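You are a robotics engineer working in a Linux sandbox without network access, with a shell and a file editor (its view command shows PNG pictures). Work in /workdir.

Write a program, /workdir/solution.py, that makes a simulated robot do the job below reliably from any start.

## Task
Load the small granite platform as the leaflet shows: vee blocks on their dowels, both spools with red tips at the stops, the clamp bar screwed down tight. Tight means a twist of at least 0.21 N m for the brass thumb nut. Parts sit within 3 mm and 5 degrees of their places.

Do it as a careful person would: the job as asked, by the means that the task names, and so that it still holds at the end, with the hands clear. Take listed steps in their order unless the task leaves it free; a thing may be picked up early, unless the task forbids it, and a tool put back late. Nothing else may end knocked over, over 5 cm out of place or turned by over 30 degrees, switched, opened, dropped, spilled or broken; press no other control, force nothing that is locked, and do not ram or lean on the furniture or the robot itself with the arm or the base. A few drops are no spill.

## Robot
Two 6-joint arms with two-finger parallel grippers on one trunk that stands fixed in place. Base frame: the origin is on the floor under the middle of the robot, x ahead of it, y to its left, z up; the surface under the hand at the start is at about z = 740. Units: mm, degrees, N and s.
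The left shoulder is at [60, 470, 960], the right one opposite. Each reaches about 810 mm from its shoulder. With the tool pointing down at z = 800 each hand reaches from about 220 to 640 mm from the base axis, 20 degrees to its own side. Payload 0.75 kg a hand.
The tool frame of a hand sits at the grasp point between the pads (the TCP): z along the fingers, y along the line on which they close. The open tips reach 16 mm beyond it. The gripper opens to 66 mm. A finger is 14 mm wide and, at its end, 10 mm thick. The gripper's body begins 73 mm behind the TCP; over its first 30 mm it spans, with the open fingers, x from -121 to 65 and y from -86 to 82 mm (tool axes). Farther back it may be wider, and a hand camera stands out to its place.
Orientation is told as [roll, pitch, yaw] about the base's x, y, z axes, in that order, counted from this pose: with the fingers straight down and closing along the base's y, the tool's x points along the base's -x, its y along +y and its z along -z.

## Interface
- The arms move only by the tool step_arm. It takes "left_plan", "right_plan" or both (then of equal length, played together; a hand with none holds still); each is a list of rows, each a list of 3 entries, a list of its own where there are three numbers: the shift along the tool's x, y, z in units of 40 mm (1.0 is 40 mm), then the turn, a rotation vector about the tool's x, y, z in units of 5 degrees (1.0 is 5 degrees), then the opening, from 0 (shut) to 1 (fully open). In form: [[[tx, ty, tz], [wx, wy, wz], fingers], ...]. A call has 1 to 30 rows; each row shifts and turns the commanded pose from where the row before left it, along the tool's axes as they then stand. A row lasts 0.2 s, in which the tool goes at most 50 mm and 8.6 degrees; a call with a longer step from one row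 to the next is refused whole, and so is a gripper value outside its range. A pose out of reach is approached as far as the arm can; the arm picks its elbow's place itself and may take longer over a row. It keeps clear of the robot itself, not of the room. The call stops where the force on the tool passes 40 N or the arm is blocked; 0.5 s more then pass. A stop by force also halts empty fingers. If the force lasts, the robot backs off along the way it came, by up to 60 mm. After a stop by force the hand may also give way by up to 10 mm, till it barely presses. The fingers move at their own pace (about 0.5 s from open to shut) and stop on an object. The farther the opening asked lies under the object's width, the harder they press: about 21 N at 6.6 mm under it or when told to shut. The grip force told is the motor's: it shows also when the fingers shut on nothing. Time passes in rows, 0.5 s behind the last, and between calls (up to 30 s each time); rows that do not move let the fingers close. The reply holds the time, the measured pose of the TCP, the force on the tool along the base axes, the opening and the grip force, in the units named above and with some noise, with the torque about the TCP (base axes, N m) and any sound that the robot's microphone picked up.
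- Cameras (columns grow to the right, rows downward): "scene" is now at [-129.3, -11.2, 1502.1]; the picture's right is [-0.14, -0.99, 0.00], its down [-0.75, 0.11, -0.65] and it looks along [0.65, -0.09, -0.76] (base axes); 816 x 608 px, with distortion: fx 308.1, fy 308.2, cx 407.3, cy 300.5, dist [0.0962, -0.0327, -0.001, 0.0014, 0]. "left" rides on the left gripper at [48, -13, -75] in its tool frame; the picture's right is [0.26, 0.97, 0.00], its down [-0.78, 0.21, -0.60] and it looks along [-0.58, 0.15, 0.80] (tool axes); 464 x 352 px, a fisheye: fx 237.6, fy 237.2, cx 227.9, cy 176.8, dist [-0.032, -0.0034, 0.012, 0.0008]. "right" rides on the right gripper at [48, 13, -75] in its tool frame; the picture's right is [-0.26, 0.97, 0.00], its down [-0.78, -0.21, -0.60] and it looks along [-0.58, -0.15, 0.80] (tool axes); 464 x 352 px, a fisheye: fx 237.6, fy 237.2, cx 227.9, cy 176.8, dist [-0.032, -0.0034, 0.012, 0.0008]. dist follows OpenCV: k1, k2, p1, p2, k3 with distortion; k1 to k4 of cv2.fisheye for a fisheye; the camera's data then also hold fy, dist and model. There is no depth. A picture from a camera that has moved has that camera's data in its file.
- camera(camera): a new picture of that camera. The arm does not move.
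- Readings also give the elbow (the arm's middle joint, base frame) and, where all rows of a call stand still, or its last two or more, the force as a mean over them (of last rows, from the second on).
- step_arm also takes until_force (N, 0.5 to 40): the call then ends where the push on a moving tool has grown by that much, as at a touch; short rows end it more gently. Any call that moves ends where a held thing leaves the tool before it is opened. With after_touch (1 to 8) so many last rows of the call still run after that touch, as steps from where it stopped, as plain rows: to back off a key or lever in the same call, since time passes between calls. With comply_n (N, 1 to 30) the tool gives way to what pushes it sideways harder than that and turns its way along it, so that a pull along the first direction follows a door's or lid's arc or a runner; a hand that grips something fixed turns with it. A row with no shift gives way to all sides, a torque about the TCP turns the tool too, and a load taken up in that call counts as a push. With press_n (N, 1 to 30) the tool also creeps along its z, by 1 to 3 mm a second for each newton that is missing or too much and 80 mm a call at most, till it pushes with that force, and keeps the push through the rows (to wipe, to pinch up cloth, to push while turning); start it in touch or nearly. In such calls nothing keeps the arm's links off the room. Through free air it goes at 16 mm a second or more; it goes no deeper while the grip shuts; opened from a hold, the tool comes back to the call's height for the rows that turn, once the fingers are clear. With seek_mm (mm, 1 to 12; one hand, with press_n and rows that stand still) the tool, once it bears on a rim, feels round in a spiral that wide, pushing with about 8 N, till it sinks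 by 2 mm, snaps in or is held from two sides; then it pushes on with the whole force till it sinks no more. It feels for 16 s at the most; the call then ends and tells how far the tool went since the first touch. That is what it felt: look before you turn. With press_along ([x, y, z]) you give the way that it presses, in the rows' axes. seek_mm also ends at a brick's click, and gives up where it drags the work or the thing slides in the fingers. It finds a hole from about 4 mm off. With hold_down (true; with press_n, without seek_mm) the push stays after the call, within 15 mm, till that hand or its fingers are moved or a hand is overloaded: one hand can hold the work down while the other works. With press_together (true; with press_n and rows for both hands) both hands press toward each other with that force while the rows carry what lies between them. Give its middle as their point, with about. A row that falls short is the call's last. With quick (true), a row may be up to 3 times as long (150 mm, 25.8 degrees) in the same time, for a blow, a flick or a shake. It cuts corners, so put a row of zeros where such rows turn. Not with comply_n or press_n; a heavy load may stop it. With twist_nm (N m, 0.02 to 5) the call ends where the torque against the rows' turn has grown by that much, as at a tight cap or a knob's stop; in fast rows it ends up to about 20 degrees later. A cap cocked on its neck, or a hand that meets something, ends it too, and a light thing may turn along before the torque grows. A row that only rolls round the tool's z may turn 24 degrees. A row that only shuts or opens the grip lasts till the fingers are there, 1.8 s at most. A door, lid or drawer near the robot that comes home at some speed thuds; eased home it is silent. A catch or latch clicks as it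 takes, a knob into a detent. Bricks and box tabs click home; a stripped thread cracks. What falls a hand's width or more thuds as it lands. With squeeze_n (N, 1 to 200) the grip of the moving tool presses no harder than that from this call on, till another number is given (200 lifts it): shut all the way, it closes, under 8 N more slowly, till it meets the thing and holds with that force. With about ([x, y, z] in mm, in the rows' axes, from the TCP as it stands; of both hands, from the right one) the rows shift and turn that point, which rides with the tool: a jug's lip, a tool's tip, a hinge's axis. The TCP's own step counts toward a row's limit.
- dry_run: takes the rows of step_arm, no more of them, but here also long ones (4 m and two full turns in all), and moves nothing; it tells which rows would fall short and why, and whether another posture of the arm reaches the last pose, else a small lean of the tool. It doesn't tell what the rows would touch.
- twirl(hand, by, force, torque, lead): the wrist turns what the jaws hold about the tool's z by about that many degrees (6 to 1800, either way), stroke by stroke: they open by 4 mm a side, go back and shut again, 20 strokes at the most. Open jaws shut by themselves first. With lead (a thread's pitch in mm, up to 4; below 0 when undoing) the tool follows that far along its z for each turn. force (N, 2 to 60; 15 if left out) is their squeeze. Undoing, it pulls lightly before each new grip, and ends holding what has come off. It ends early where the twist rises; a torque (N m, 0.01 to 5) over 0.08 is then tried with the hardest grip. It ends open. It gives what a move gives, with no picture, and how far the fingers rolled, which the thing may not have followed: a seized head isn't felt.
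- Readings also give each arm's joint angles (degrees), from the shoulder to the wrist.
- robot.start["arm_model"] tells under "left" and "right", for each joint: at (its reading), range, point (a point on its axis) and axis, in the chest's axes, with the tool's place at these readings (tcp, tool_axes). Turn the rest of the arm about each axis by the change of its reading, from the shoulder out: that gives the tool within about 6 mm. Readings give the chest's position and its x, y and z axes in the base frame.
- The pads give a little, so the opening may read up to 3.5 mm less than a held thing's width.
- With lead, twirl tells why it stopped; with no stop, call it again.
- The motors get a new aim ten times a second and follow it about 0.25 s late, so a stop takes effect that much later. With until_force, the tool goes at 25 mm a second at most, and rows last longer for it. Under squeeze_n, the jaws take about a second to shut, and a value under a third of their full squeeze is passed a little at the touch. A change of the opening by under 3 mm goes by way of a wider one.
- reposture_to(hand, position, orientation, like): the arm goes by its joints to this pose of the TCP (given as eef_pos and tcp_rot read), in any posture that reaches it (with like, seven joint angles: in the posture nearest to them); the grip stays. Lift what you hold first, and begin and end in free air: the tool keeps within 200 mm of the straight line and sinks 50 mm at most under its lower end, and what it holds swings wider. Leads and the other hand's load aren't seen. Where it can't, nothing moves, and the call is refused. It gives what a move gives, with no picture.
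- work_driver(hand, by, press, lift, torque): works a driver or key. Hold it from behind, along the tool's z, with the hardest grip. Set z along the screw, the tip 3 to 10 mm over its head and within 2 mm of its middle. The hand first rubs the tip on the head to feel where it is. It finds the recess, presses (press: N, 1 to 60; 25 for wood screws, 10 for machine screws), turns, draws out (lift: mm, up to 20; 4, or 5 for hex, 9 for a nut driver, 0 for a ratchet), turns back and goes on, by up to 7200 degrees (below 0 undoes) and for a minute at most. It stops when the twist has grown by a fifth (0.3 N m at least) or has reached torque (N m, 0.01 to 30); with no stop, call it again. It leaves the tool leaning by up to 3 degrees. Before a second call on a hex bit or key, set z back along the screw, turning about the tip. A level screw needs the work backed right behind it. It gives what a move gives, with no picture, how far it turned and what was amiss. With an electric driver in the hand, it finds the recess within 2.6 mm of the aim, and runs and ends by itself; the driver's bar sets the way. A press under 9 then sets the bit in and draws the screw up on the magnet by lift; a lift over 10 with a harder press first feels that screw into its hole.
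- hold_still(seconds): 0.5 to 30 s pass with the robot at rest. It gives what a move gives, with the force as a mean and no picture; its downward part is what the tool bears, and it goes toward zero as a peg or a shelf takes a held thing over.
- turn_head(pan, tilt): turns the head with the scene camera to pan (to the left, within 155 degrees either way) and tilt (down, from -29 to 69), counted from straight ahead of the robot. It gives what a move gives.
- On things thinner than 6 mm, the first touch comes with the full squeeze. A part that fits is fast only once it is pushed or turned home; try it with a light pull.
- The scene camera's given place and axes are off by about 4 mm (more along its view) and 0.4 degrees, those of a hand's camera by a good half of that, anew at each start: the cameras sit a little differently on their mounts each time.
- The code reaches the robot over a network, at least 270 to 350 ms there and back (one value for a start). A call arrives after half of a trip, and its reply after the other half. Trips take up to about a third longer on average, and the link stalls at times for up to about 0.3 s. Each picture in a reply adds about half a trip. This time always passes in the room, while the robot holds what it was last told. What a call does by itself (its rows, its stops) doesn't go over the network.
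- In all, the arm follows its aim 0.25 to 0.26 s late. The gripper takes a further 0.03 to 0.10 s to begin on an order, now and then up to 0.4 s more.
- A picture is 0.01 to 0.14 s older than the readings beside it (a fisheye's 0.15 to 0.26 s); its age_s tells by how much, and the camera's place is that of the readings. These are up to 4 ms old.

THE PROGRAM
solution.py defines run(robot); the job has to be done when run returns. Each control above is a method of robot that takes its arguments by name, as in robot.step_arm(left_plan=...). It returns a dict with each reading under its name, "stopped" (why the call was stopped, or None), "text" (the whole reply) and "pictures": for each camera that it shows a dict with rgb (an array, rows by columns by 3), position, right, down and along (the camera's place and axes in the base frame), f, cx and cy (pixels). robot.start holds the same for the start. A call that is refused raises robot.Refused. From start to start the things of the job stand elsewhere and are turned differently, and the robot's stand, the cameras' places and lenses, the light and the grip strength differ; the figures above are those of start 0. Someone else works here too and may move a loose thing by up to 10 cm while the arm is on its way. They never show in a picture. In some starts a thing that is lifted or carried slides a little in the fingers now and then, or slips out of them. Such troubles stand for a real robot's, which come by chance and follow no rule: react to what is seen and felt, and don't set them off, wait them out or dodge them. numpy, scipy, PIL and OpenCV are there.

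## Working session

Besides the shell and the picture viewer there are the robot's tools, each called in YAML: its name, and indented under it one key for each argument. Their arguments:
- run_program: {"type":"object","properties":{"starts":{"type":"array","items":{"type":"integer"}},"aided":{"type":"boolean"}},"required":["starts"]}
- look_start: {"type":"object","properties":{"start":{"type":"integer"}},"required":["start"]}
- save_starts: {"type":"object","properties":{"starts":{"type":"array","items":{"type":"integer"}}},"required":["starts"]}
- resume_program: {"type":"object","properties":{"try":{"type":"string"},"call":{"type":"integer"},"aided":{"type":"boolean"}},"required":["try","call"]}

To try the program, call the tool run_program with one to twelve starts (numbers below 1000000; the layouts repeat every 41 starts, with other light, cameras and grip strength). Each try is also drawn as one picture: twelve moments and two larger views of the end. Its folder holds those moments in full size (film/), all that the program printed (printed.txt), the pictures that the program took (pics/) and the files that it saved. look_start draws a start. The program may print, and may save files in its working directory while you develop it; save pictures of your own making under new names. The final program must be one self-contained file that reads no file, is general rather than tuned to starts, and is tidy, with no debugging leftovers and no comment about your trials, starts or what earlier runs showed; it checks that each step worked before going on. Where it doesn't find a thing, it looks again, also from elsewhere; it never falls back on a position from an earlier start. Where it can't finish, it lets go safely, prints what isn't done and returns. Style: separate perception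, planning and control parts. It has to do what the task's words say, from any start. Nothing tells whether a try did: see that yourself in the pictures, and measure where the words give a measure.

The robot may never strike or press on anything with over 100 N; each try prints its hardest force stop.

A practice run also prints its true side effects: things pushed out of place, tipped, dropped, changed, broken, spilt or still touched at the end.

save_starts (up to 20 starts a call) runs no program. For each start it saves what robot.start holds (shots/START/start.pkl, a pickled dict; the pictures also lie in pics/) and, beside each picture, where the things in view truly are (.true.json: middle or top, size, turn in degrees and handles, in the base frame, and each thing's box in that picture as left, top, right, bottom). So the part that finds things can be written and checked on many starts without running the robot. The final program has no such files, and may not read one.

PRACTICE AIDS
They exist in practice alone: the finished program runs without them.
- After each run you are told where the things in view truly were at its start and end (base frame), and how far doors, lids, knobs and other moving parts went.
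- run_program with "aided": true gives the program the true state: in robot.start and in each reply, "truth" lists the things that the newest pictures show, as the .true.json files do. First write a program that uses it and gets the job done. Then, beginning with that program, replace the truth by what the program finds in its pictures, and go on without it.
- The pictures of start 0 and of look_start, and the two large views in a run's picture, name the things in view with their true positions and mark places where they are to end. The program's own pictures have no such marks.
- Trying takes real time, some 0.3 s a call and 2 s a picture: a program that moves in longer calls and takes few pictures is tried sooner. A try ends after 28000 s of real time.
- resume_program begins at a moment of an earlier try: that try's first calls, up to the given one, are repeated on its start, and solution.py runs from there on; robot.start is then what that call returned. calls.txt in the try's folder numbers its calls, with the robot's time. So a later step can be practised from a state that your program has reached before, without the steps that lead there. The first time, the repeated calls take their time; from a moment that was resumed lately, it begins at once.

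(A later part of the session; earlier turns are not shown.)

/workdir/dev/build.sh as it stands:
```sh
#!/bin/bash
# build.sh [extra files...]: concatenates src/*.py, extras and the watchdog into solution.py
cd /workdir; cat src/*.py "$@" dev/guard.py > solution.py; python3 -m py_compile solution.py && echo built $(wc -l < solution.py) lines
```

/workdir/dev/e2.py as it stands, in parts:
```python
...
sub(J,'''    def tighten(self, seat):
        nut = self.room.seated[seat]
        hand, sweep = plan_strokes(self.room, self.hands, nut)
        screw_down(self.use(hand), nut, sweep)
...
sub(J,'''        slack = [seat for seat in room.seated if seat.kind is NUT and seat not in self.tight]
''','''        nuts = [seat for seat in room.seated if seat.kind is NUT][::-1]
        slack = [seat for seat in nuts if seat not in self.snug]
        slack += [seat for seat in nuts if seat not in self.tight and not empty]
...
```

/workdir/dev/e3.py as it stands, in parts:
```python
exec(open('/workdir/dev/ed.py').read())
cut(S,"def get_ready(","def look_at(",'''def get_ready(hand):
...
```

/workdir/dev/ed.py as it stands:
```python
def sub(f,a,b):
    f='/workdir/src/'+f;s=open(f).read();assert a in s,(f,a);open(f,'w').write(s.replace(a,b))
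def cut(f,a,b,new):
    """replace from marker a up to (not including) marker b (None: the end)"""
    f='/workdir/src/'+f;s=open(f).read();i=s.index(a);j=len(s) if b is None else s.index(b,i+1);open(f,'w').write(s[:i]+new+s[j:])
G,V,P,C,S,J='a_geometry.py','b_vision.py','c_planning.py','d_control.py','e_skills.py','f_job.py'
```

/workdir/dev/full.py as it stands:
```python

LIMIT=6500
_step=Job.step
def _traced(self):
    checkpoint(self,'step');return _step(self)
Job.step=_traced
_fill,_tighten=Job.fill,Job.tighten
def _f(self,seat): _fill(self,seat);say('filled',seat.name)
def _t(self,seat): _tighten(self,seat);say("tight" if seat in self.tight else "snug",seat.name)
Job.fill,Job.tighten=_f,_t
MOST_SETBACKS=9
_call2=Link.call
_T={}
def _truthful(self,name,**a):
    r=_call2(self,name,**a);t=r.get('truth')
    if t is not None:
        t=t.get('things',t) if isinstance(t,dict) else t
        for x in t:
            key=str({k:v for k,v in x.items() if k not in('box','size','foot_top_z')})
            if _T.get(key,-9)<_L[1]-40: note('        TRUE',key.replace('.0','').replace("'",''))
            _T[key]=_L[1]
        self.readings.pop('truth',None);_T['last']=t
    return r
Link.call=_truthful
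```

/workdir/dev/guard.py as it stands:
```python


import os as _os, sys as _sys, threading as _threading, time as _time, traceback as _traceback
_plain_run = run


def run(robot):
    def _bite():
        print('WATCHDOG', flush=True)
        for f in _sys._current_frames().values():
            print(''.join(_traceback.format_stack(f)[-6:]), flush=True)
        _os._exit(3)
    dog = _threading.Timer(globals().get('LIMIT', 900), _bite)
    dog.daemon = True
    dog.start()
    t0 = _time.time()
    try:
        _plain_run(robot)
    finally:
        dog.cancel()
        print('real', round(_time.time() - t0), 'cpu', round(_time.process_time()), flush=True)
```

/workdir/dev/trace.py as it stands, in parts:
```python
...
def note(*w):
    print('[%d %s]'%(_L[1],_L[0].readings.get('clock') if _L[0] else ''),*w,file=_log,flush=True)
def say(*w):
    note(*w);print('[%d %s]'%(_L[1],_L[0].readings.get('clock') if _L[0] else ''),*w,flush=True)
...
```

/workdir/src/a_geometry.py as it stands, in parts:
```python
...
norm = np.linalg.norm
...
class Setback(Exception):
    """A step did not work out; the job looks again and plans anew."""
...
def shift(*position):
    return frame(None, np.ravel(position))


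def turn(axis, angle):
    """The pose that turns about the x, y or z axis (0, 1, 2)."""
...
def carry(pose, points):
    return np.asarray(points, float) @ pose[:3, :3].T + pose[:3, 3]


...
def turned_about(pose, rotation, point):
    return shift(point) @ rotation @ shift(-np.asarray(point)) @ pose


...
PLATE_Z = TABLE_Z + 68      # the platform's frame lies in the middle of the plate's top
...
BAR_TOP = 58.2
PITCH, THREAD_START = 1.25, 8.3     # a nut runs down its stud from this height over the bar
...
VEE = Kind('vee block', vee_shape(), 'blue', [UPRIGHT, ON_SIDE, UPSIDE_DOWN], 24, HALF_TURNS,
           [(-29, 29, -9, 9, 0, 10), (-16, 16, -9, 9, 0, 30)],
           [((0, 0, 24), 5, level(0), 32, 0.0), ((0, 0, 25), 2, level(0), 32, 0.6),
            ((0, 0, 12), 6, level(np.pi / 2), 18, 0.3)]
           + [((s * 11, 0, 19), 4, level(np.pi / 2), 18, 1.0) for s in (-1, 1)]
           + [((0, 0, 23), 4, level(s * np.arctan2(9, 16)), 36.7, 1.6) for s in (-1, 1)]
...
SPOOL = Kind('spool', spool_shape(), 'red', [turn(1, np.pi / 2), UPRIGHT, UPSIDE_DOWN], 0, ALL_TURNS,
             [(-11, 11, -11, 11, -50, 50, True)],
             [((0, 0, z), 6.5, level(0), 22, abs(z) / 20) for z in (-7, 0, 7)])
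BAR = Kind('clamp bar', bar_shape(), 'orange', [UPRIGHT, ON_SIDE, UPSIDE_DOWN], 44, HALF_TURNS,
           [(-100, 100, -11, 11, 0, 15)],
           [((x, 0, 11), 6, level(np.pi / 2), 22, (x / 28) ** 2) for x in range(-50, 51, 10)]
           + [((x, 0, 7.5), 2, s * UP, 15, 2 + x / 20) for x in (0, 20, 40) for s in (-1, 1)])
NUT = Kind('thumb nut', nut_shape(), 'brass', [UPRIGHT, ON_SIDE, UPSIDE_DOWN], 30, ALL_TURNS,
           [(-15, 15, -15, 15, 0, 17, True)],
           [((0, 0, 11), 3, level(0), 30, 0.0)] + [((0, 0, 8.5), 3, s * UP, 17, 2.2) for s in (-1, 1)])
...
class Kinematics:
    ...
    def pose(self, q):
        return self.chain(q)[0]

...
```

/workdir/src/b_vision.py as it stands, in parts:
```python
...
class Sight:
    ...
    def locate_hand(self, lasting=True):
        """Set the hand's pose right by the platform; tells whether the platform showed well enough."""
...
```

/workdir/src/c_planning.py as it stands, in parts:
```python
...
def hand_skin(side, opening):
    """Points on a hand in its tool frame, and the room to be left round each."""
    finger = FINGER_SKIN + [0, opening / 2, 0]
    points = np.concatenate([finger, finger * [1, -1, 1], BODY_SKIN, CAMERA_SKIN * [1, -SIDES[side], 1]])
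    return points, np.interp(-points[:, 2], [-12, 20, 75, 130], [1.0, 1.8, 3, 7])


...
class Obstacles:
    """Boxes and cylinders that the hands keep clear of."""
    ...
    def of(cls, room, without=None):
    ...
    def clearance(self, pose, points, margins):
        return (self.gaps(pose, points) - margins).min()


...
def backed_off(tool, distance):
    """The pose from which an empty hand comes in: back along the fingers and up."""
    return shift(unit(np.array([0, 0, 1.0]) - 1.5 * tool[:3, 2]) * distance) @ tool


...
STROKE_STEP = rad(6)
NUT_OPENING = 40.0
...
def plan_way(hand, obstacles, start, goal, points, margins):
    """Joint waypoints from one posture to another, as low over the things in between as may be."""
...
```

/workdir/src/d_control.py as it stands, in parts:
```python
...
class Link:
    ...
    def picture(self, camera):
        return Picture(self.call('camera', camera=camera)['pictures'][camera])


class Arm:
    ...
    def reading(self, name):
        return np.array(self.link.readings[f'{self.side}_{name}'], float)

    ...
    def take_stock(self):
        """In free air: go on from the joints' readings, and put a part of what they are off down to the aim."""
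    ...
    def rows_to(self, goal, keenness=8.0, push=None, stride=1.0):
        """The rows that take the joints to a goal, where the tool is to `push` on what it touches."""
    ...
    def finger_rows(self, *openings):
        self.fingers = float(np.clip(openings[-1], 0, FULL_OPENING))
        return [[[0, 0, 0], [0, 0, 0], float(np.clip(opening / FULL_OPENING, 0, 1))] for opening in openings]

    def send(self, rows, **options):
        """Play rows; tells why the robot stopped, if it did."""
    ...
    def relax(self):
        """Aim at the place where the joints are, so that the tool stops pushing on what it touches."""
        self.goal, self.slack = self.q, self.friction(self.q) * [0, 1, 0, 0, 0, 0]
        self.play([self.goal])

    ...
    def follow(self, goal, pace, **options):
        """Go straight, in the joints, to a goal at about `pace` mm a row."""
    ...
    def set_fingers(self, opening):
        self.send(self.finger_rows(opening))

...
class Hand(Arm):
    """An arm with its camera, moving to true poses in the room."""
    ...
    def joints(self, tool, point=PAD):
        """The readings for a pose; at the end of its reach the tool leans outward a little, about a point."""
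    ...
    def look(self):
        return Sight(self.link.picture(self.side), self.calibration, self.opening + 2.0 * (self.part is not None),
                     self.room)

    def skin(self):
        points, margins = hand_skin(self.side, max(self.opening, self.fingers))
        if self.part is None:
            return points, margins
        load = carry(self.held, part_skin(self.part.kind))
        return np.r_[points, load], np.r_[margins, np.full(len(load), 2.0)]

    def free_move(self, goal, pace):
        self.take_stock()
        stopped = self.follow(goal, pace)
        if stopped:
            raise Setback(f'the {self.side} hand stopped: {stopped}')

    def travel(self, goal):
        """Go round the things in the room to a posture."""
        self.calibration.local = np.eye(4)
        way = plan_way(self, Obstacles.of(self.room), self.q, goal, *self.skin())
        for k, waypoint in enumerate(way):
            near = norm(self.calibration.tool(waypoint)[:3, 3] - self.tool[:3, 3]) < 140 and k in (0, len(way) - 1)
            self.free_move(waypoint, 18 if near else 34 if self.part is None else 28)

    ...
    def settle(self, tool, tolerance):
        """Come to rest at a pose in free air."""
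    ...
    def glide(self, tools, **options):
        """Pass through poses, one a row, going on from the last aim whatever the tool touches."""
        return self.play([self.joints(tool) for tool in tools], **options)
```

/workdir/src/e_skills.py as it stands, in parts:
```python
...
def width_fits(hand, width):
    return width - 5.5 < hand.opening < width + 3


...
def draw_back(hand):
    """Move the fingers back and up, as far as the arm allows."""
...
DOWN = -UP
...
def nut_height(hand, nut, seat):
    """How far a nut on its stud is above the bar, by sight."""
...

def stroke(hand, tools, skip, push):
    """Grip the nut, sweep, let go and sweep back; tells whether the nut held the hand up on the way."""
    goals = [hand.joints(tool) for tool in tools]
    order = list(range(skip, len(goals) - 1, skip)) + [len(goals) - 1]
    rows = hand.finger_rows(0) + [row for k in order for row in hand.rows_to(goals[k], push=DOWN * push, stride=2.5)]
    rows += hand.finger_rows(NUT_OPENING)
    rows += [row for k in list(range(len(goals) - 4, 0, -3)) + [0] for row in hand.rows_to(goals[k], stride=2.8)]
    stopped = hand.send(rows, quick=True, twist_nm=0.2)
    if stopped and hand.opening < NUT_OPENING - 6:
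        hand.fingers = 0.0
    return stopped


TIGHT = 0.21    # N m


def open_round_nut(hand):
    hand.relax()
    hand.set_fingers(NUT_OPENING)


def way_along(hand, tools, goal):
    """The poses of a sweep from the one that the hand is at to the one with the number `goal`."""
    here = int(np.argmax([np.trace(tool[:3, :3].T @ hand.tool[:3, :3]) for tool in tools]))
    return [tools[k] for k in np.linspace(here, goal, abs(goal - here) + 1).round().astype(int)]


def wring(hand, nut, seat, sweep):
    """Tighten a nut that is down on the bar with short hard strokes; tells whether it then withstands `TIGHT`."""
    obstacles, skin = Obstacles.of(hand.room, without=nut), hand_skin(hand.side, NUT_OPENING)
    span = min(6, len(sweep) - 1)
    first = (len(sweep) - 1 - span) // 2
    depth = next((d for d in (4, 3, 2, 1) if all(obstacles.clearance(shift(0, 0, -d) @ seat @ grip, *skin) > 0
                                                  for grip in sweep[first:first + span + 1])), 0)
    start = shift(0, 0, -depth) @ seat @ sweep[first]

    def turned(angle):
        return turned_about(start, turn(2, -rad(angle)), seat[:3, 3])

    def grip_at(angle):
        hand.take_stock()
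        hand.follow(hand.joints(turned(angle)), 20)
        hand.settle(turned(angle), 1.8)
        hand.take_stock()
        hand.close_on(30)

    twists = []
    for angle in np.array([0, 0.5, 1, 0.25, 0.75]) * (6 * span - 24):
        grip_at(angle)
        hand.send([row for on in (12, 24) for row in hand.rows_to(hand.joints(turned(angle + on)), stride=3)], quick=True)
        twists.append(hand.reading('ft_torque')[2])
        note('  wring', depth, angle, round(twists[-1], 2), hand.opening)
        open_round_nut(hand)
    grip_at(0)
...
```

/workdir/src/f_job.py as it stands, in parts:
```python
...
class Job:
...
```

```bash
cd /workdir && cat > dev/e4.py <<'EOF'
exec(open('/workdir/dev/ed.py').read())
cut(S,"def stroke(",None,'''TIGHT = 0.21    # N m


def stroke(hand, tools, skip, push):
    """Grip the nut, sweep, let go and sweep back; tells whether the nut held the hand up with a twist of `TIGHT`."""
    hand.settle(tools[0], 2.2)
    hand.take_stock()
    goals = [hand.joints(tool) for tool in tools]
    order = list(range(skip, len(goals) - 1, skip)) + [len(goals) - 1]
    rows = hand.finger_rows(0) + [row for k in order for row in hand.rows_to(goals[k], push=DOWN * push, stride=2.5)]
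    rows += hand.finger_rows(NUT_OPENING)
    rows += [row for k in list(range(len(goals) - 4, 0, -3)) + [0] for row in hand.rows_to(goals[k], stride=2.8)]
    if not hand.send(rows, quick=True, twist_nm=TIGHT):
        return False
    gripping = width_fits(hand, 30)
    hand.fingers = 0.0 if gripping else NUT_OPENING
    open_round_nut(hand)
    sweep_to(hand, tools, 0)
    return gripping


def open_round_nut(hand):
    hand.relax()
    hand.set_fingers(NUT_OPENING)


def sweep_to(hand, tools, goal):
    """Go along a sweep, with open fingers, to the pose with the number `goal`."""
    here = int(np.argmax([np.trace(tool[:3, :3].T @ hand.tool[:3, :3]) for tool in tools]))
    hand.glide([tools[k] for k in np.linspace(here, goal, abs(goal - here) + 1).round().astype(int)])


def wring(hand, nut, tools):
    """Tighten a nut that is down on the bar with short hard strokes; gives the greatest twist that was read."""
    obstacles, points = Obstacles.of(hand.room, without=nut), hand_skin(hand.side, NUT_OPENING)
    span = min(6, len(tools) - 1)
    first = (len(tools) - 1 - span) // 2
    depth = next((d for d in (4, 3, 2, 1) if all(obstacles.clearance(shift(0, 0, -d) @ tool, *points) > 0
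                                                 for tool in tools[first:first + span + 1])), 0)
    sweep_to(hand, tools, first)
    twists = []
    for share in (0, 0.5, 1, 0.25, 0.75, 0, 0.5, 0.25):
        start, *ends = [turned_about(shift(0, 0, -depth) @ tools[first], turn(2, -STROKE_STEP * steps), nut.pose[:3, 3])
                        for steps in share * (span - 4) + np.array([0, 2, 4])]
        hand.follow(hand.joints(start), 20)
        hand.settle(start, 2.0)
        hand.take_stock()
        rows = hand.finger_rows(0) + [row for end in ends for row in hand.rows_to(hand.joints(end), stride=3)]
        hand.send(rows, quick=True)
        twists.append(hand.reading('ft_torque')[2])
        note('  wring', depth, share, round(twists[-1], 2), hand.opening)
        open_round_nut(hand)
    sweep_to(hand, tools, 0)
    return max(twists)


def screw_down(hand, nut, sweep, firmly):
    """Turn a nut down its stud, stroke by stroke, until it is on the bar; with `firmly`, until it is tight."""
    seat = shift(nut.pose[0, 3], nut.pose[1, 3], PLATE_Z + BAR_TOP)
    feed = PITCH * STROKE_STEP / (2 * np.pi) * np.arange(len(sweep))
    hand.travel(hand.joints(backed_off(nut.pose @ sweep[0], 45)))
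    hand.set_fingers(NUT_OPENING)
    hand.look().locate_hand()
    hand.settle(backed_off(nut.pose @ sweep[0], 18), 2.5)
    stops = 0
    for count in range(int(18 / feed[-1])):
        if count % 3 == 0:
            nut_height(hand, nut, seat)
        height = max(nut.pose[2, 3] - seat[2, 3], 0)
        tools = [shift(0, 0, max(height - down, 0)) @ seat @ grip for down, grip in zip(feed, sweep)]
        if not stroke(hand, tools, 1 if height < 1.5 else 2, 2.0 * (count < 2 and not firmly)):
            nut.pose = shift(0, 0, max(height - feed[-1], 0)) @ seat
            continue
        note('stroke', count, 'stopped', round(height, 1))
        if nut_height(hand, nut, seat) < 2 and (not firmly or wring(hand, nut, tools) > TIGHT and stroke(hand, tools, 1, 0)):
            draw_back(hand)
            return
        stops += 1
        if stops > 2:
            break
    raise Setback('the nut does not get tight')
''')
sub(J,'''        nut = self.room.seated[seat]
        hand, sweep''','''        nut, self.room.seated[seat] = (self.room.seated.pop(seat),) * 2     # after a setback the other nut has its turn
        hand, sweep''')
sub(J,'''        nuts = [seat for seat in room.seated if seat.kind is NUT][::-1]
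''','''        nuts = [seat for seat in room.seated if seat.kind is NUT]
''')
EOF
python3 dev/e4.py
cat > dev/drops.py <<'EOF'

# development only: lets parts fall on purpose
_rng=[None];_budget={}
_travel=Hand.travel
def _dropping(self,goal):
    if _rng[0] is None:
        _rng[0]=np.random.default_rng(int(abs(self.link.robot.start['left_eef_pos'][0])*10)+SEED);_budget.update({VEE:2,SPOOL:1,BAR:1,NUT:1})
    r=_rng[0];part=self.part
    if part is not None and _budget[part.kind]>0:
        target=self.calibration.tool(goal)[:3,3];over=norm(target[:2]-self.room.platform[:2,3])<130
        if r.random()<({VEE:.55,SPOOL:.65,BAR:1,NUT:.65}[part.kind] if over else .12):
            _budget[part.kind]-=1
            self.calibration.local=np.eye(4)
            way=plan_way(self,Obstacles.of(self.room),self.q,goal,*self.skin())
            k=len(way)-1 if r.random()<.4 or len(way)<2 else len(way)-2
            for w in way[:k]: self.free_move(w,28)
            f=r.uniform(.45,1);self.free_move(self.goal+(way[k]-self.goal)*f,28)
            say('DROP',part.kind.name,carry(self.tool@self.held,part.kind.middle).round())
            self.set_fingers(self.opening+7);self.set_fingers(0)
            self.link.picture('scene')
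            say('   fell',[(x['centre'],x.get('yaw'),x.get('tilt')) for x in _T.get('last',[]) if part.kind.name in x['name'] and 'pallet' not in x['name']],'platform',self.room.platform[:2,3].round())
            raise Setback('dropped')
    return _travel(self,goal)
Hand.travel=_dropping
def _skip(self,seat): (self.tight if seat in self.snug else self.snug).add(seat)
Job.tighten=_skip
MOST_SETBACKS=16
SEED=0
LIMIT=4200
EOF
dev/build.sh dev/trace.py dev/full.py dev/drops.py
```

```text
built 2503 lines
```

run_program:
  starts: [0,1,2,3,4,6,8,10,13,16,17,19]
  aided: true

```text
start 0: the simulator could not run this start; take another

start 1: the simulator could not run this start; take another

start 2: the program did not end by itself; ended at 2321 s after 594 calls; force stops 0; side effects: none; picture: runs/026_start2/film.png
truly, at the start (base frame, mm): blue vee block middle [411.0, 341.0, 755.0], turned 15.0 degrees; blue vee block middle [486.0, 194.0, 755.0], turned -108.0 degrees; blue vee block middle [538.0, 338.0, 755.0], turned -148.0 degrees; blue vee block middle [395.0, 236.0, 755.0], turned -117.0 degrees; red-tipped spool middle [392.0, 81.0, 803.0], turned -114.0 degrees; red-tipped spool middle [363.0, 17.0, 803.0], turned -114.0 degrees; orange clamp bar middle [465.0, -376.0, 747.0], turned -153.0 degrees; brass thumb nut middle [351.0, -177.0, 748.0], turned 34.0 degrees; brass thumb nut middle [393.0, -256.0, 748.0], turned 118.0 degrees; twin spool pallet middle [378.0, 49.0, 757.0], turned -114.0 degrees
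truly, at the end (base frame, mm): blue vee block middle [583.0, -28.0, 823.0], turned 90.0 degrees; blue vee block middle [507.0, -28.0, 823.0], turned -90.0 degrees; blue vee block middle [583.0, 48.0, 823.0], turned 90.0 degrees; blue vee block middle [507.0, 48.0, 823.0], turned 90.0 degrees; red-tipped spool middle [546.0, 48.0, 840.0], turned 90.0 degrees; red-tipped spool middle [546.0, -28.0, 840.0], turned 90.0 degrees; orange clamp bar middle [489.0, -257.0, 751.0], turned -43.0 degrees; brass thumb nut middle [351.0, -177.0, 748.0], turned 34.0 degrees; brass thumb nut middle [393.0, -256.0, 748.0], turned 118.0 degrees; twin spool pallet middle [377.0, 48.0, 757.0], turned -114.0 degrees; leaflet middle [841.0, -53.0, 873.0], turned -89.0 degrees; new element middle [425.0, 780.0, 771.0], turned -90.0 degrees
[32 89.9] DROP vee block [580.  97. 930.]
[35 93.8]    fell [([411.0, 341.0, 755.0], 15.0, 0), ([486.0, 194.0, 755.0], -108.0, 0), ([559.0, 71.0, 817.0], 48.0, 90), ([395.0, 236.0, 755.0], -117.0, 0)] platform [538.  14.]
setback: dropped
[74 247.6] DROP vee block [576.  52. 863.]
[77 251.7]    fell [([411.0, 341.0, 755.0], 15.0, 0), ([486.0, 194.0, 755.0], -108.0, 0), ([568.0, 47.0, 817.0], 100.0, 90), ([395.0, 236.0, 755.0], -117.0, 0)] platform [538.  14.]
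setback: dropped
[130 460.5] filled far left vee block
setback: the vee block is not where it was
[167 624.7] filled far right vee block
[205 731.4] filled near left vee block
[243 856.5] filled near right vee block
[282 1024.2] DROP spool [546. 181. 912.]
[285 1028.7]    fell [([463.0, 552.0, 751.0], -72.0, 90), ([363.0, 17.0, 803.0], -114.0, 0)] platform [538.  14.]
setback: dropped
[321 1224.0] filled left spool
[374 1470.6] filled right spool
[392 1538.9] DROP clamp bar [527. -51. 946.]
[395 1543.0]    fell [([314.0, -101.0, 751.0], -19.0, 90)] platform [538.  14.]
setback: dropped
setback: the clamp bar does not get to its seat
WATCHDOG
    self._bootstrap_inner()
    self.run()
    self.function(*self.args, **self.kwargs)
  File "solution.py", line 2493, in _bite
    print(''.join(_traceback.format_stack(f)[-6:]), flush=True)

  File "solution.py", line 2444, in _truthful
    r=_call2(self,name,**a);t=r.get('truth')
  File "solution.py", line 2398, in _counted
    r=_call(self,name,**a)
  File "solution.py", line 1512, in call
    reply = getattr(self.robot, name)(**arguments)

start 3: the simulator could not run this start; take another

start 4: the simulator could not run this start; take another

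start 6: the program did not end by itself; ended at 2448 s after 494 calls; force stops 0; side effects: pf vee1 on the floor; picture: runs/026_start6/film.png
truly, at the start (base frame, mm): blue vee block middle [442.0, 337.0, 755.0], turned -88.0 degrees; blue vee block middle [262.0, 362.0, 755.0], turned 73.0 degrees; blue vee block middle [329.0, 347.0, 755.0], turned 176.0 degrees; blue vee block middle [316.0, 282.0, 755.0], turned 121.0 degrees; red-tipped spool middle [324.0, 159.0, 803.0], turned -84.0 degrees; red-tipped spool middle [331.0, 89.0, 803.0], turned -84.0 degrees; orange clamp bar middle [383.0, -182.0, 747.0], turned -68.0 degrees; brass thumb nut middle [497.0, -158.0, 748.0], turned -143.0 degrees; brass thumb nut middle [474.0, -359.0, 748.0], turned -145.0 degrees; twin spool pallet middle [328.0, 124.0, 757.0], turned -84.0 degrees
truly, at the end (base frame, mm): blue vee block middle [508.0, 308.0, 755.0], turned -72.0 degrees; blue vee block middle [167.0, 493.0, 9.0], turned -61.0 degrees; blue vee block middle [478.0, 219.0, 749.0], turned 101.0 degrees; blue vee block middle [533.0, 48.0, 823.0], turned -90.0 degrees; red-tipped spool middle [324.0, 159.0, 803.0], turned -84.0 degrees; red-tipped spool middle [331.0, 89.0, 803.0], turned -84.0 degrees; orange clamp bar middle [383.0, -182.0, 747.0], turned -68.0 degrees; brass thumb nut middle [497.0, -158.0, 748.0], turned -143.0 degrees; brass thumb nut middle [474.0, -359.0, 748.0], turned -145.0 degrees; leaflet middle [745.0, 112.0, 873.0], turned -84.0 degrees; twin spool pallet middle [328.0, 124.0, 757.0], turned -84.0 degrees
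[32 73.7] DROP vee block [469. 253. 879.]
[35 76.9]    fell [([442.0, 337.0, 755.0], -88.0, 0), ([262.0, 362.0, 755.0], 73.0, 0), ([478.0, 219.0, 749.0], 101.0, 90), ([316.0, 282.0, 755.0], 121.0, 0)] platform [500.  15.]
setback: dropped
[64 138.4] filled far left vee block
setback: the vee block is not where it was
[87 220.3] DROP vee block [473. 126. 943.]
[90 225.2]    fell [([508.0, 308.0, 755.0], -72.0, 0), ([167.0, 493.0, 9.0], -61.0, 90), ([478.0, 219.0, 749.0], 101.0, 90), ([533.0, 48.0, 823.0], -90.0, 0)] platform [500.  15.]
setback: dropped
setback: a vee block is not to be found
setback: a vee block is not to be found
setback: a vee block is not to be found
setback: a vee block is not to be found
setback: a vee block is not to be found
setback: a vee block is not to be found
setback: a vee block is not to be found
setback: a vee block is not to be found
setback: a vee block is not to be found
setback: a vee block is not to be found
setback: a vee block is not to be found
setback: a vee block is not to be found
WATCHDOG
    self._bootstrap_inner()
    self.run()
    self.function(*self.args, **self.kwargs)
  File "solution.py", line 2493, in _bite
    print(''.join(_traceback.format_stack(f)[-6:]), flush=True)

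  File "solution.py", line 2444, in _truthful
    r=_call2(self,name,**a);t=r.get('truth')
  File "solution.py", line 2398, in _counted
    r=_call(self,name,**a)
  File "solution.py", line 1512, in call
    reply = getattr(self.robot, name)(**arguments)

start 8: the program did not end by itself; ended at 2369 s after 630 calls; force stops 0; side effects: none; picture: runs/026_start8/film.png
truly, at the start (base frame, mm): blue vee block middle [469.0, 390.0, 755.0], turned 16.0 degrees; blue vee block middle [342.0, 198.0, 755.0], turned -123.0 degrees; blue vee block middle [632.0, 308.0, 755.0], turned -94.0 degrees; blue vee block middle [450.0, 152.0, 755.0], turned 113.0 degrees; red-tipped spool middle [336.0, 65.0, 803.0], turned -88.0 degrees; red-tipped spool middle [339.0, -5.0, 803.0], turned -88.0 degrees; orange clamp bar middle [363.0, -190.0, 747.0], turned -91.0 degrees; brass thumb nut middle [424.0, -219.0, 748.0], turned -74.0 degrees; brass thumb nut middle [453.0, -321.0, 748.0], turned 42.0 degrees; twin spool pallet middle [337.0, 30.0, 757.0], turned -88.0 degrees
truly, at the end (base frame, mm): blue vee block middle [583.0, -2.0, 823.0], turned -90.0 degrees; blue vee block middle [583.0, -78.0, 823.0], turned -90.0 degrees; blue vee block middle [507.0, -78.0, 823.0], turned -90.0 degrees; blue vee block middle [507.0, -2.0, 823.0], turned -90.0 degrees; red-tipped spool middle [546.0, -2.0, 840.0], turned -90.0 degrees; red-tipped spool middle [546.0, -78.0, 841.0], turned -90.0 degrees; orange clamp bar middle [545.0, -40.0, 859.0], turned 90.0 degrees; brass thumb nut middle [545.0, 48.0, 883.0], turned -171.0 degrees; brass thumb nut middle [453.0, -321.0, 748.0], turned 42.0 degrees; new element middle [425.0, 730.0, 771.0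], turned -90.0 degrees
the left hand stopped: stopped in row 1 (left hand): the held thing left the tool; the commanded pose is now the measured one
[275 929.9] filled near left vee block
[311 1105.3] filled near right vee block
setback: the left hand stopped: stopped in row 6 (left hand): the held thing left the tool; the commanded pose is now the measured one
[348 1277.5] DROP spool [554. 302. 771.]
[351 1281.6]    fell [([547.0, 315.0, 751.0], -126.0, 90), ([339.0, -4.0, 803.0], -88.0, 0)] platform [547. -44.]
setback: dropped
[383 1444.9] filled left spool
[437 1670.8] filled right spool
[452 1721.1] DROP clamp bar [ 366. -184.  817.]
[455 1725.1]    fell [([365.0, -182.0, 747.0], -88.0, 0)] platform [547. -44.]
setback: dropped
solution.py:809: RuntimeWarning: invalid value encountered in divide
  pattern = (drawn / drawn.sum() - ring / ring.sum())[y:y + h, x:x + w].astype(np.float32) / 2
[494 1864.0] filled clamp bar
[509 1910.0] DROP thumb nut [547.  45. 911.]
[512 1913.9]    fell [([545.0, 48.0, 883.0], -154.0, 0), ([453.0, -321.0, 748.0], 42.0, 0)] platform [547. -44.]
setback: dropped
setback: the thumb nut is not where it was
setback: the thumb nut is not where it was
setback: the thumb nut is not where it was
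setback: the thumb nut is not where it was
setback: the thumb nut is not where it was
setback: the thumb nut is not where it was
setback: the thumb nut is not where it was
setback: the thumb nut is not where it was
WATCHDOG
    self._bootstrap_inner()
    self.run()
    self.function(*self.args, **self.kwargs)
  File "solution.py", line 2493, in _bite
    print(''.join(_traceback.format_stack(f)[-6:]), flush=True)

  File "solution.py", line 2444, in _truthful
    r=_call2(self,name,**a);t=r.get('truth')
  File "solution.py", line 2398, in _counted
    r=_call(self,name,**a)
  File "solution.py", line 1512, in call
    reply = getattr(self.robot, name)(**arguments)

start 10: the program ran to its end; ended at 1835 s after 537 calls; force stops 0; side effects: none; picture: runs/026_start10/film.png
truly, at the start (base frame, mm): blue vee block middle [332.0, 280.0, 755.0], turned 42.0 degrees; blue vee block middle [415.0, 309.0, 755.0], turned 88.0 degrees; blue vee block middle [375.0, 432.0, 755.0], turned -12.0 degrees; blue vee block middle [473.0, 316.0, 755.0], turned -54.0 degrees; red-tipped spool middle [341.0, 127.0, 803.0], turned -75.0 degrees; red-tipped spool middle [358.0, 59.0, 803.0], turned -75.0 degrees; orange clamp bar middle [337.0, -136.0, 747.0], turned -66.0 degrees; brass thumb nut middle [444.0, -84.0, 748.0], turned 175.0 degrees; brass thumb nut middle [592.0, -127.0, 748.0], turned -23.0 degrees; twin spool pallet middle [350.0, 93.0, 757.0], turned -75.0 degrees
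truly, at the end (base frame, mm): blue vee block middle [507.0, 72.0, 823.0], turned -90.0 degrees; blue vee block middle [583.0, 72.0, 823.0], turned -90.0 degrees; blue vee block middle [507.0, 148.0, 823.0], turned 90.0 degrees; blue vee block middle [583.0, 148.0, 823.0], turned 90.0 degrees; red-tipped spool middle [547.0, 148.0, 840.0], turned 90.0 degrees; red-tipped spool middle [547.0, 72.0, 840.0], turned 90.0 degrees; orange clamp bar middle [546.0, 110.0, 862.0], turned -90.0 degrees; brass thumb nut middle [545.0, 198.0, 883.0], turned -179.0 degrees; brass thumb nut middle [545.0, 22.0, 883.0], turned -59.0 degrees; twin spool pallet middle [350.0, 93.0, 757.0], turned -75.0 degrees
[32 75.4] DROP vee block [511. 270. 930.]
[35 77.8]    fell [([332.0, 280.0, 755.0], 42.0, 0), ([415.0, 309.0, 755.0], 88.0, 0), ([559.0, 476.0, 749.0], 70.0, 90), ([473.0, 316.0, 755.0], -54.0, 0)] platform [542.  99.]
setback: dropped
[72 150.2] filled far left vee block
[86 186.7] DROP vee block [485. 124. 860.]
[89 189.2]    fell [([413.0, 148.0, 749.0], -143.0, 90), ([415.0, 309.0, 755.0], 88.0, 0), ([559.0, 476.0, 749.0], 70.0, 90), ([583.0, 148.0, 823.0], 90.0, 0)] platform [542.  99.]
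setback: dropped
[146 369.0] filled far right vee block
[204 555.2] filled near left vee block
[283 841.1] filled near right vee block
[334 1056.6] filled left spool
[373 1199.1] DROP spool [541.  62. 873.]
[376 1203.2]    fell [([547.0, 148.0, 840.0], 90.0, 90), ([543.0, 72.0, 840.0], -92.0, 90)] platform [542.  99.]
setback: dropped
[408 1364.0] filled right spool
[427 1428.5] DROP clamp bar [541. 100. 907.]
[430 1433.4]    fell [([545.0, 113.0, 885.0], -90.0, 0)] platform [542.  99.]
setback: dropped
setback: the clamp bar is not where it was
[470 1628.6] filled clamp bar
[498 1707.4] filled left thumb nut
[525 1784.6] filled right thumb nut
The platform is loaded and both nuts are tight.
real 3464 cpu 397

start 13: the simulator could not run this start; take another

start 16: the simulator could not run this start; take another

start 17: the program ran to its end; ended at 1833 s after 423 calls; force stops 0; side effects: none; picture: runs/026_start17/film.png
truly, at the start (base frame, mm): blue vee block middle [310.0, 313.0, 755.0], turned 136.0 degrees; blue vee block middle [314.0, 107.0, 755.0], turned 25.0 degrees; blue vee block middle [451.0, 347.0, 755.0], turned -21.0 degrees; blue vee block middle [387.0, 150.0, 755.0], turned 108.0 degrees; red-tipped spool middle [336.0, 3.0, 803.0], turned -117.0 degrees; red-tipped spool middle [305.0, -60.0, 803.0], turned -117.0 degrees; orange clamp bar middle [369.0, -328.0, 747.0], turned 109.0 degrees; brass thumb nut middle [279.0, -167.0, 748.0], turned -147.0 degrees; brass thumb nut middle [434.0, -171.0, 748.0], turned 136.0 degrees; twin spool pallet middle [321.0, -28.0, 757.0], turned -117.0 degrees; leaflet middle [700.0, -80.0, 873.0], turned -104.0 degrees
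truly, at the end (base frame, mm): blue vee block middle [533.0, -28.0, 823.0], turned -90.0 degrees; blue vee block middle [457.0, 48.0, 823.0], turned 90.0 degrees; blue vee block middle [533.0, 48.0, 823.0], turned -90.0 degrees; blue vee block middle [457.0, -28.0, 823.0], turned 90.0 degrees; red-tipped spool middle [621.0, 67.0, 751.0], turned -8.0 degrees; red-tipped spool middle [496.0, 48.0, 841.0], turned -90.0 degrees; orange clamp bar middle [369.0, -328.0, 747.0], turned 109.0 degrees; brass thumb nut middle [279.0, -167.0, 748.0], turned -147.0 degrees; brass thumb nut middle [434.0, -171.0, 748.0], turned 136.0 degrees; new element middle [375.0, 780.0, 771.0], turned -90.0 degrees
[33 76.6] DROP vee block [530.  50. 860.]
[36 79.6]    fell [([310.0, 313.0, 755.0], 136.0, 0), ([314.0, 107.0, 755.0], 25.0, 0), ([533.0, 48.0, 823.0], -90.0, 0), ([387.0, 150.0, 755.0], 108.0, 0)] platform [492.  13.]
setback: dropped
[62 158.0] filled far left vee block
[77 214.8] DROP vee block [530. -26. 874.]
[80 218.9]    fell [([533.0, -27.0, 837.0], -105.0, 0), ([314.0, 107.0, 755.0], 25.0, 0), ([387.0, 150.0, 755.0], 108.0, 0)] platform [492.  13.]
setback: dropped
[116 396.4] filled far right vee block
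[141 471.4] filled near left vee block
[172 559.8] filled near right vee block
[213 721.2] DROP spool [497. 100. 931.]
[216 725.6]    fell [([621.0, 67.0, 751.0], -8.0, 90), ([305.0, -59.0, 803.0], -116.0, 0)] platform [492.  13.]
setback: dropped
setback: the spool is not where it was
setback: the spool is not where it was
[298 1131.5] filled left spool
solution.py:809: RuntimeWarning: invalid value encountered in divide
  pattern = (drawn / drawn.sum() - ring / ring.sum())[y:y + h, x:x + w].astype(np.float32) / 2
setback: no hand can get at the spool
setback: the spool is not where it was
setback: no hand can get at the spool
setback: no hand can get at the spool
setback: no hand can get at the spool
setback: no hand can get at the spool
setback: the spool is not where it was
setback: the spool is not where it was
setback: the spool is not where it was
setback: the spool is not where it was
setback: the spool is not where it was
setback: the spool is not where it was
not done: the right spool is not in place; the clamp bar is not in place; the left thumb nut is not in place; the right thumb nut is not in place
real 3431 cpu 495

start 19: the program did not end by itself; ended at 2311 s after 622 calls; force stops 0; side effects: none; picture: runs/026_start19/film.png
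truly, at the start (base frame, mm): blue vee block middle [321.0, 348.0, 755.0], turned 128.0 degrees; blue vee block middle [316.0, 105.0, 755.0], turned -101.0 degrees; blue vee block middle [426.0, 254.0, 755.0], turned -118.0 degrees; blue vee block middle [306.0, 231.0, 755.0], turned 161.0 degrees; red-tipped spool middle [341.0, -36.0, 803.0], turned -97.0 degrees; red-tipped spool middle [333.0, -105.0, 803.0], turned -97.0 degrees; orange clamp bar middle [351.0, -319.0, 747.0], turned 63.0 degrees; brass thumb nut middle [262.0, -19.0, 748.0], turned 92.0 degrees; brass thumb nut middle [522.0, -219.0, 748.0], turned 25.0 degrees; twin spool pallet middle [337.0, -71.0, 757.0], turned -97.0 degrees; leaflet middle [710.0, 56.0, 873.0], turned -86.0 degrees
truly, at the end (base frame, mm): blue vee block middle [533.0, 48.0, 823.0], turned -90.0 degrees; blue vee block middle [457.0, 48.0, 823.0], turned 90.0 degrees; blue vee block middle [533.0, -28.0, 823.0], turned -90.0 degrees; blue vee block middle [457.0, -28.0, 823.0], turned 90.0 degrees; red-tipped spool middle [496.0, 48.0, 840.0], turned -90.0 degrees; red-tipped spool middle [496.0, -28.0, 840.0], turned -90.0 degrees; orange clamp bar middle [496.0, 11.0, 859.0], turned 90.0 degrees; brass thumb nut middle [495.0, 98.0, 875.0], turned 57.0 degrees; brass thumb nut middle [522.0, -219.0, 748.0], turned 25.0 degrees; twin spool pallet middle [336.0, -68.0, 757.0], turned -98.0 degrees; leaflet middle [710.0, 56.0, 873.0], turned -86.0 degrees
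[35 75.2]    fell [([321.0, 348.0, 755.0], 128.0, 0), ([316.0, 105.0, 755.0], -101.0, 0), ([426.0, 254.0, 755.0], -118.0, 0), ([503.0, -42.0, 817.0], -85.0, 90)] platform [498.  20.]
setback: dropped
setback: the left hand does not get to its place
setback: the right hand stopped: stopped in row 6 (right hand): the held thing left the tool; the commanded pose is now the measured one
[129 375.7] filled far left vee block
[165 497.8] filled far right vee block
[200 603.8] filled near left vee block
setback: the right hand does not get to its place
[270 835.2] filled near right vee block
[288 919.4] DROP spool [441. 354. 791.]
[291 923.5]    fell [([441.0, 344.0, 751.0], -85.0, 90), ([333.0, -105.0, 803.0], -97.0, 0)] platform [498.  20.]
setback: dropped
[327 1115.3] filled left spool
[387 1420.4] filled right spool
setback: the right hand stopped: stopped in row 7 (right hand): the held thing left the tool; the commanded pose is now the measured one
[444 1613.9] filled clamp bar
setback: the thumb nut is not where it was
[471 1715.8] DROP thumb nut [266. -15. 838.]
[474 1719.8]    fell [([287.0, -27.0, 755.0], 80.0, 90), ([522.0, -219.0, 748.0], 25.0, 0)] platform [498.  20.]
setback: dropped
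setback: no hand can get at the thumb nut
setback: the left thumb nut is not in its seat
setback: the thumb nut is not where it was
setback: the thumb nut is not where it was
setback: the left thumb nut is not in its seat
WATCHDOG
    self._bootstrap_inner()
    self.run()
    self.function(*self.args, **self.kwargs)
  File "solution.py", line 2493, in _bite
    print(''.join(_traceback.format_stack(f)[-6:]), flush=True)

  File "solution.py", line 2444, in _truthful
    r=_call2(self,name,**a);t=r.get('truth')
  File "solution.py", line 2398, in _counted
    r=_call(self,name,**a)
  File "solution.py", line 1512, in call
    reply = getattr(self.robot, name)(**arguments)
```

```bash
cd /workdir; ls; wc -l src/*.py dev/*.py; cat dev/build.sh; cat dev/lg.sh
```

```text
__pycache__
dev
pics
runs
shots
solution.py
src
src_ctx5
src_ctx6
start0
   455 src/a_geometry.py
   593 src/b_vision.py
   445 src/c_planning.py
   219 src/d_control.py
   373 src/e_skills.py
   300 src/f_job.py
    41 dev/ba.py
    44 dev/ba2.py
    39 dev/base.py
    24 dev/camlib.py
    29 dev/drops.py
   259 dev/e1.py
   367 dev/e2.py
    13 dev/e3.py
    89 dev/e4.py
     6 dev/ed.py
    91 dev/eng.py
    21 dev/exp.py
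    29 dev/exp2.py
     4 dev/exp3.py
    28 dev/fing.py
    24 dev/full.py
    21 dev/grip.py
    21 dev/guard.py
    22 dev/kin.py
    27 dev/lib.py
    80 dev/mod.py
    13 dev/mont.py
     1 dev/p.py
    24 dev/platdist.py
     7 dev/res.py
    11 dev/t1.py
    31 dev/t10.py
     9 dev/t11.py
    11 dev/t12.py
    14 dev/t13.py
     9 dev/t14.py
     6 dev/t15.py
    19 dev/t16.py
    19 dev/t17.py
     9 dev/t18.py
    16 dev/t19.py
    10 dev/t2.py
    14 dev/t20.py
    49 dev/t21.py
    16 dev/t22.py
    33 dev/t23.py
    56 dev/t24.py
     8 dev/t25.py
     8 dev/t26.py
     9 dev/t27.py
    17 dev/t28.py
    20 dev/t29.py
    16 dev/t3.py
    14 dev/t30.py
    13 dev/t31.py
    14 dev/t32.py
    14 dev/t33.py
    36 dev/t34.py
    17 dev/t35.py
    20 dev/t4.py
    16 dev/t5.py
    21 dev/t6.py
     6 dev/t7.py
    32 dev/t8.py
    37 dev/t9.py
    44 dev/trace.py
    17 dev/views.py
    37 dev/x1.py
    11 dev/x2.py
    21 dev/x3.py
    26 dev/x4.py
    32 dev/x5.py
    29 dev/x6.py
    20 dev/x7.py
     7 dev/x8.py
     8 dev/x9.py
    16 dev/zoom.py
  4627 total
#!/bin/bash
# build.sh [extra files...]: concatenates src/*.py, extras and the watchdog into solution.py
cd /workdir; cat src/*.py "$@" dev/guard.py > solution.py; python3 -m py_compile solution.py && echo built $(wc -l < solution.py) lines
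#!/bin/bash
# lg.sh run from to : compact log
awk -v a=$2 -v b=$3 '{n=substr($1,2)+0} /^\[/ && n>=a && n<=b' /workdir/runs/$1/log.txt | sed 's/step_arm //; s/  */ /g; s/\[ /[/g; s/T \[[^]]*\] o/o/; s/^\[\([0-9]*\) [0-9.]*\]/\1/' | cut -c1-${4:-150}
```

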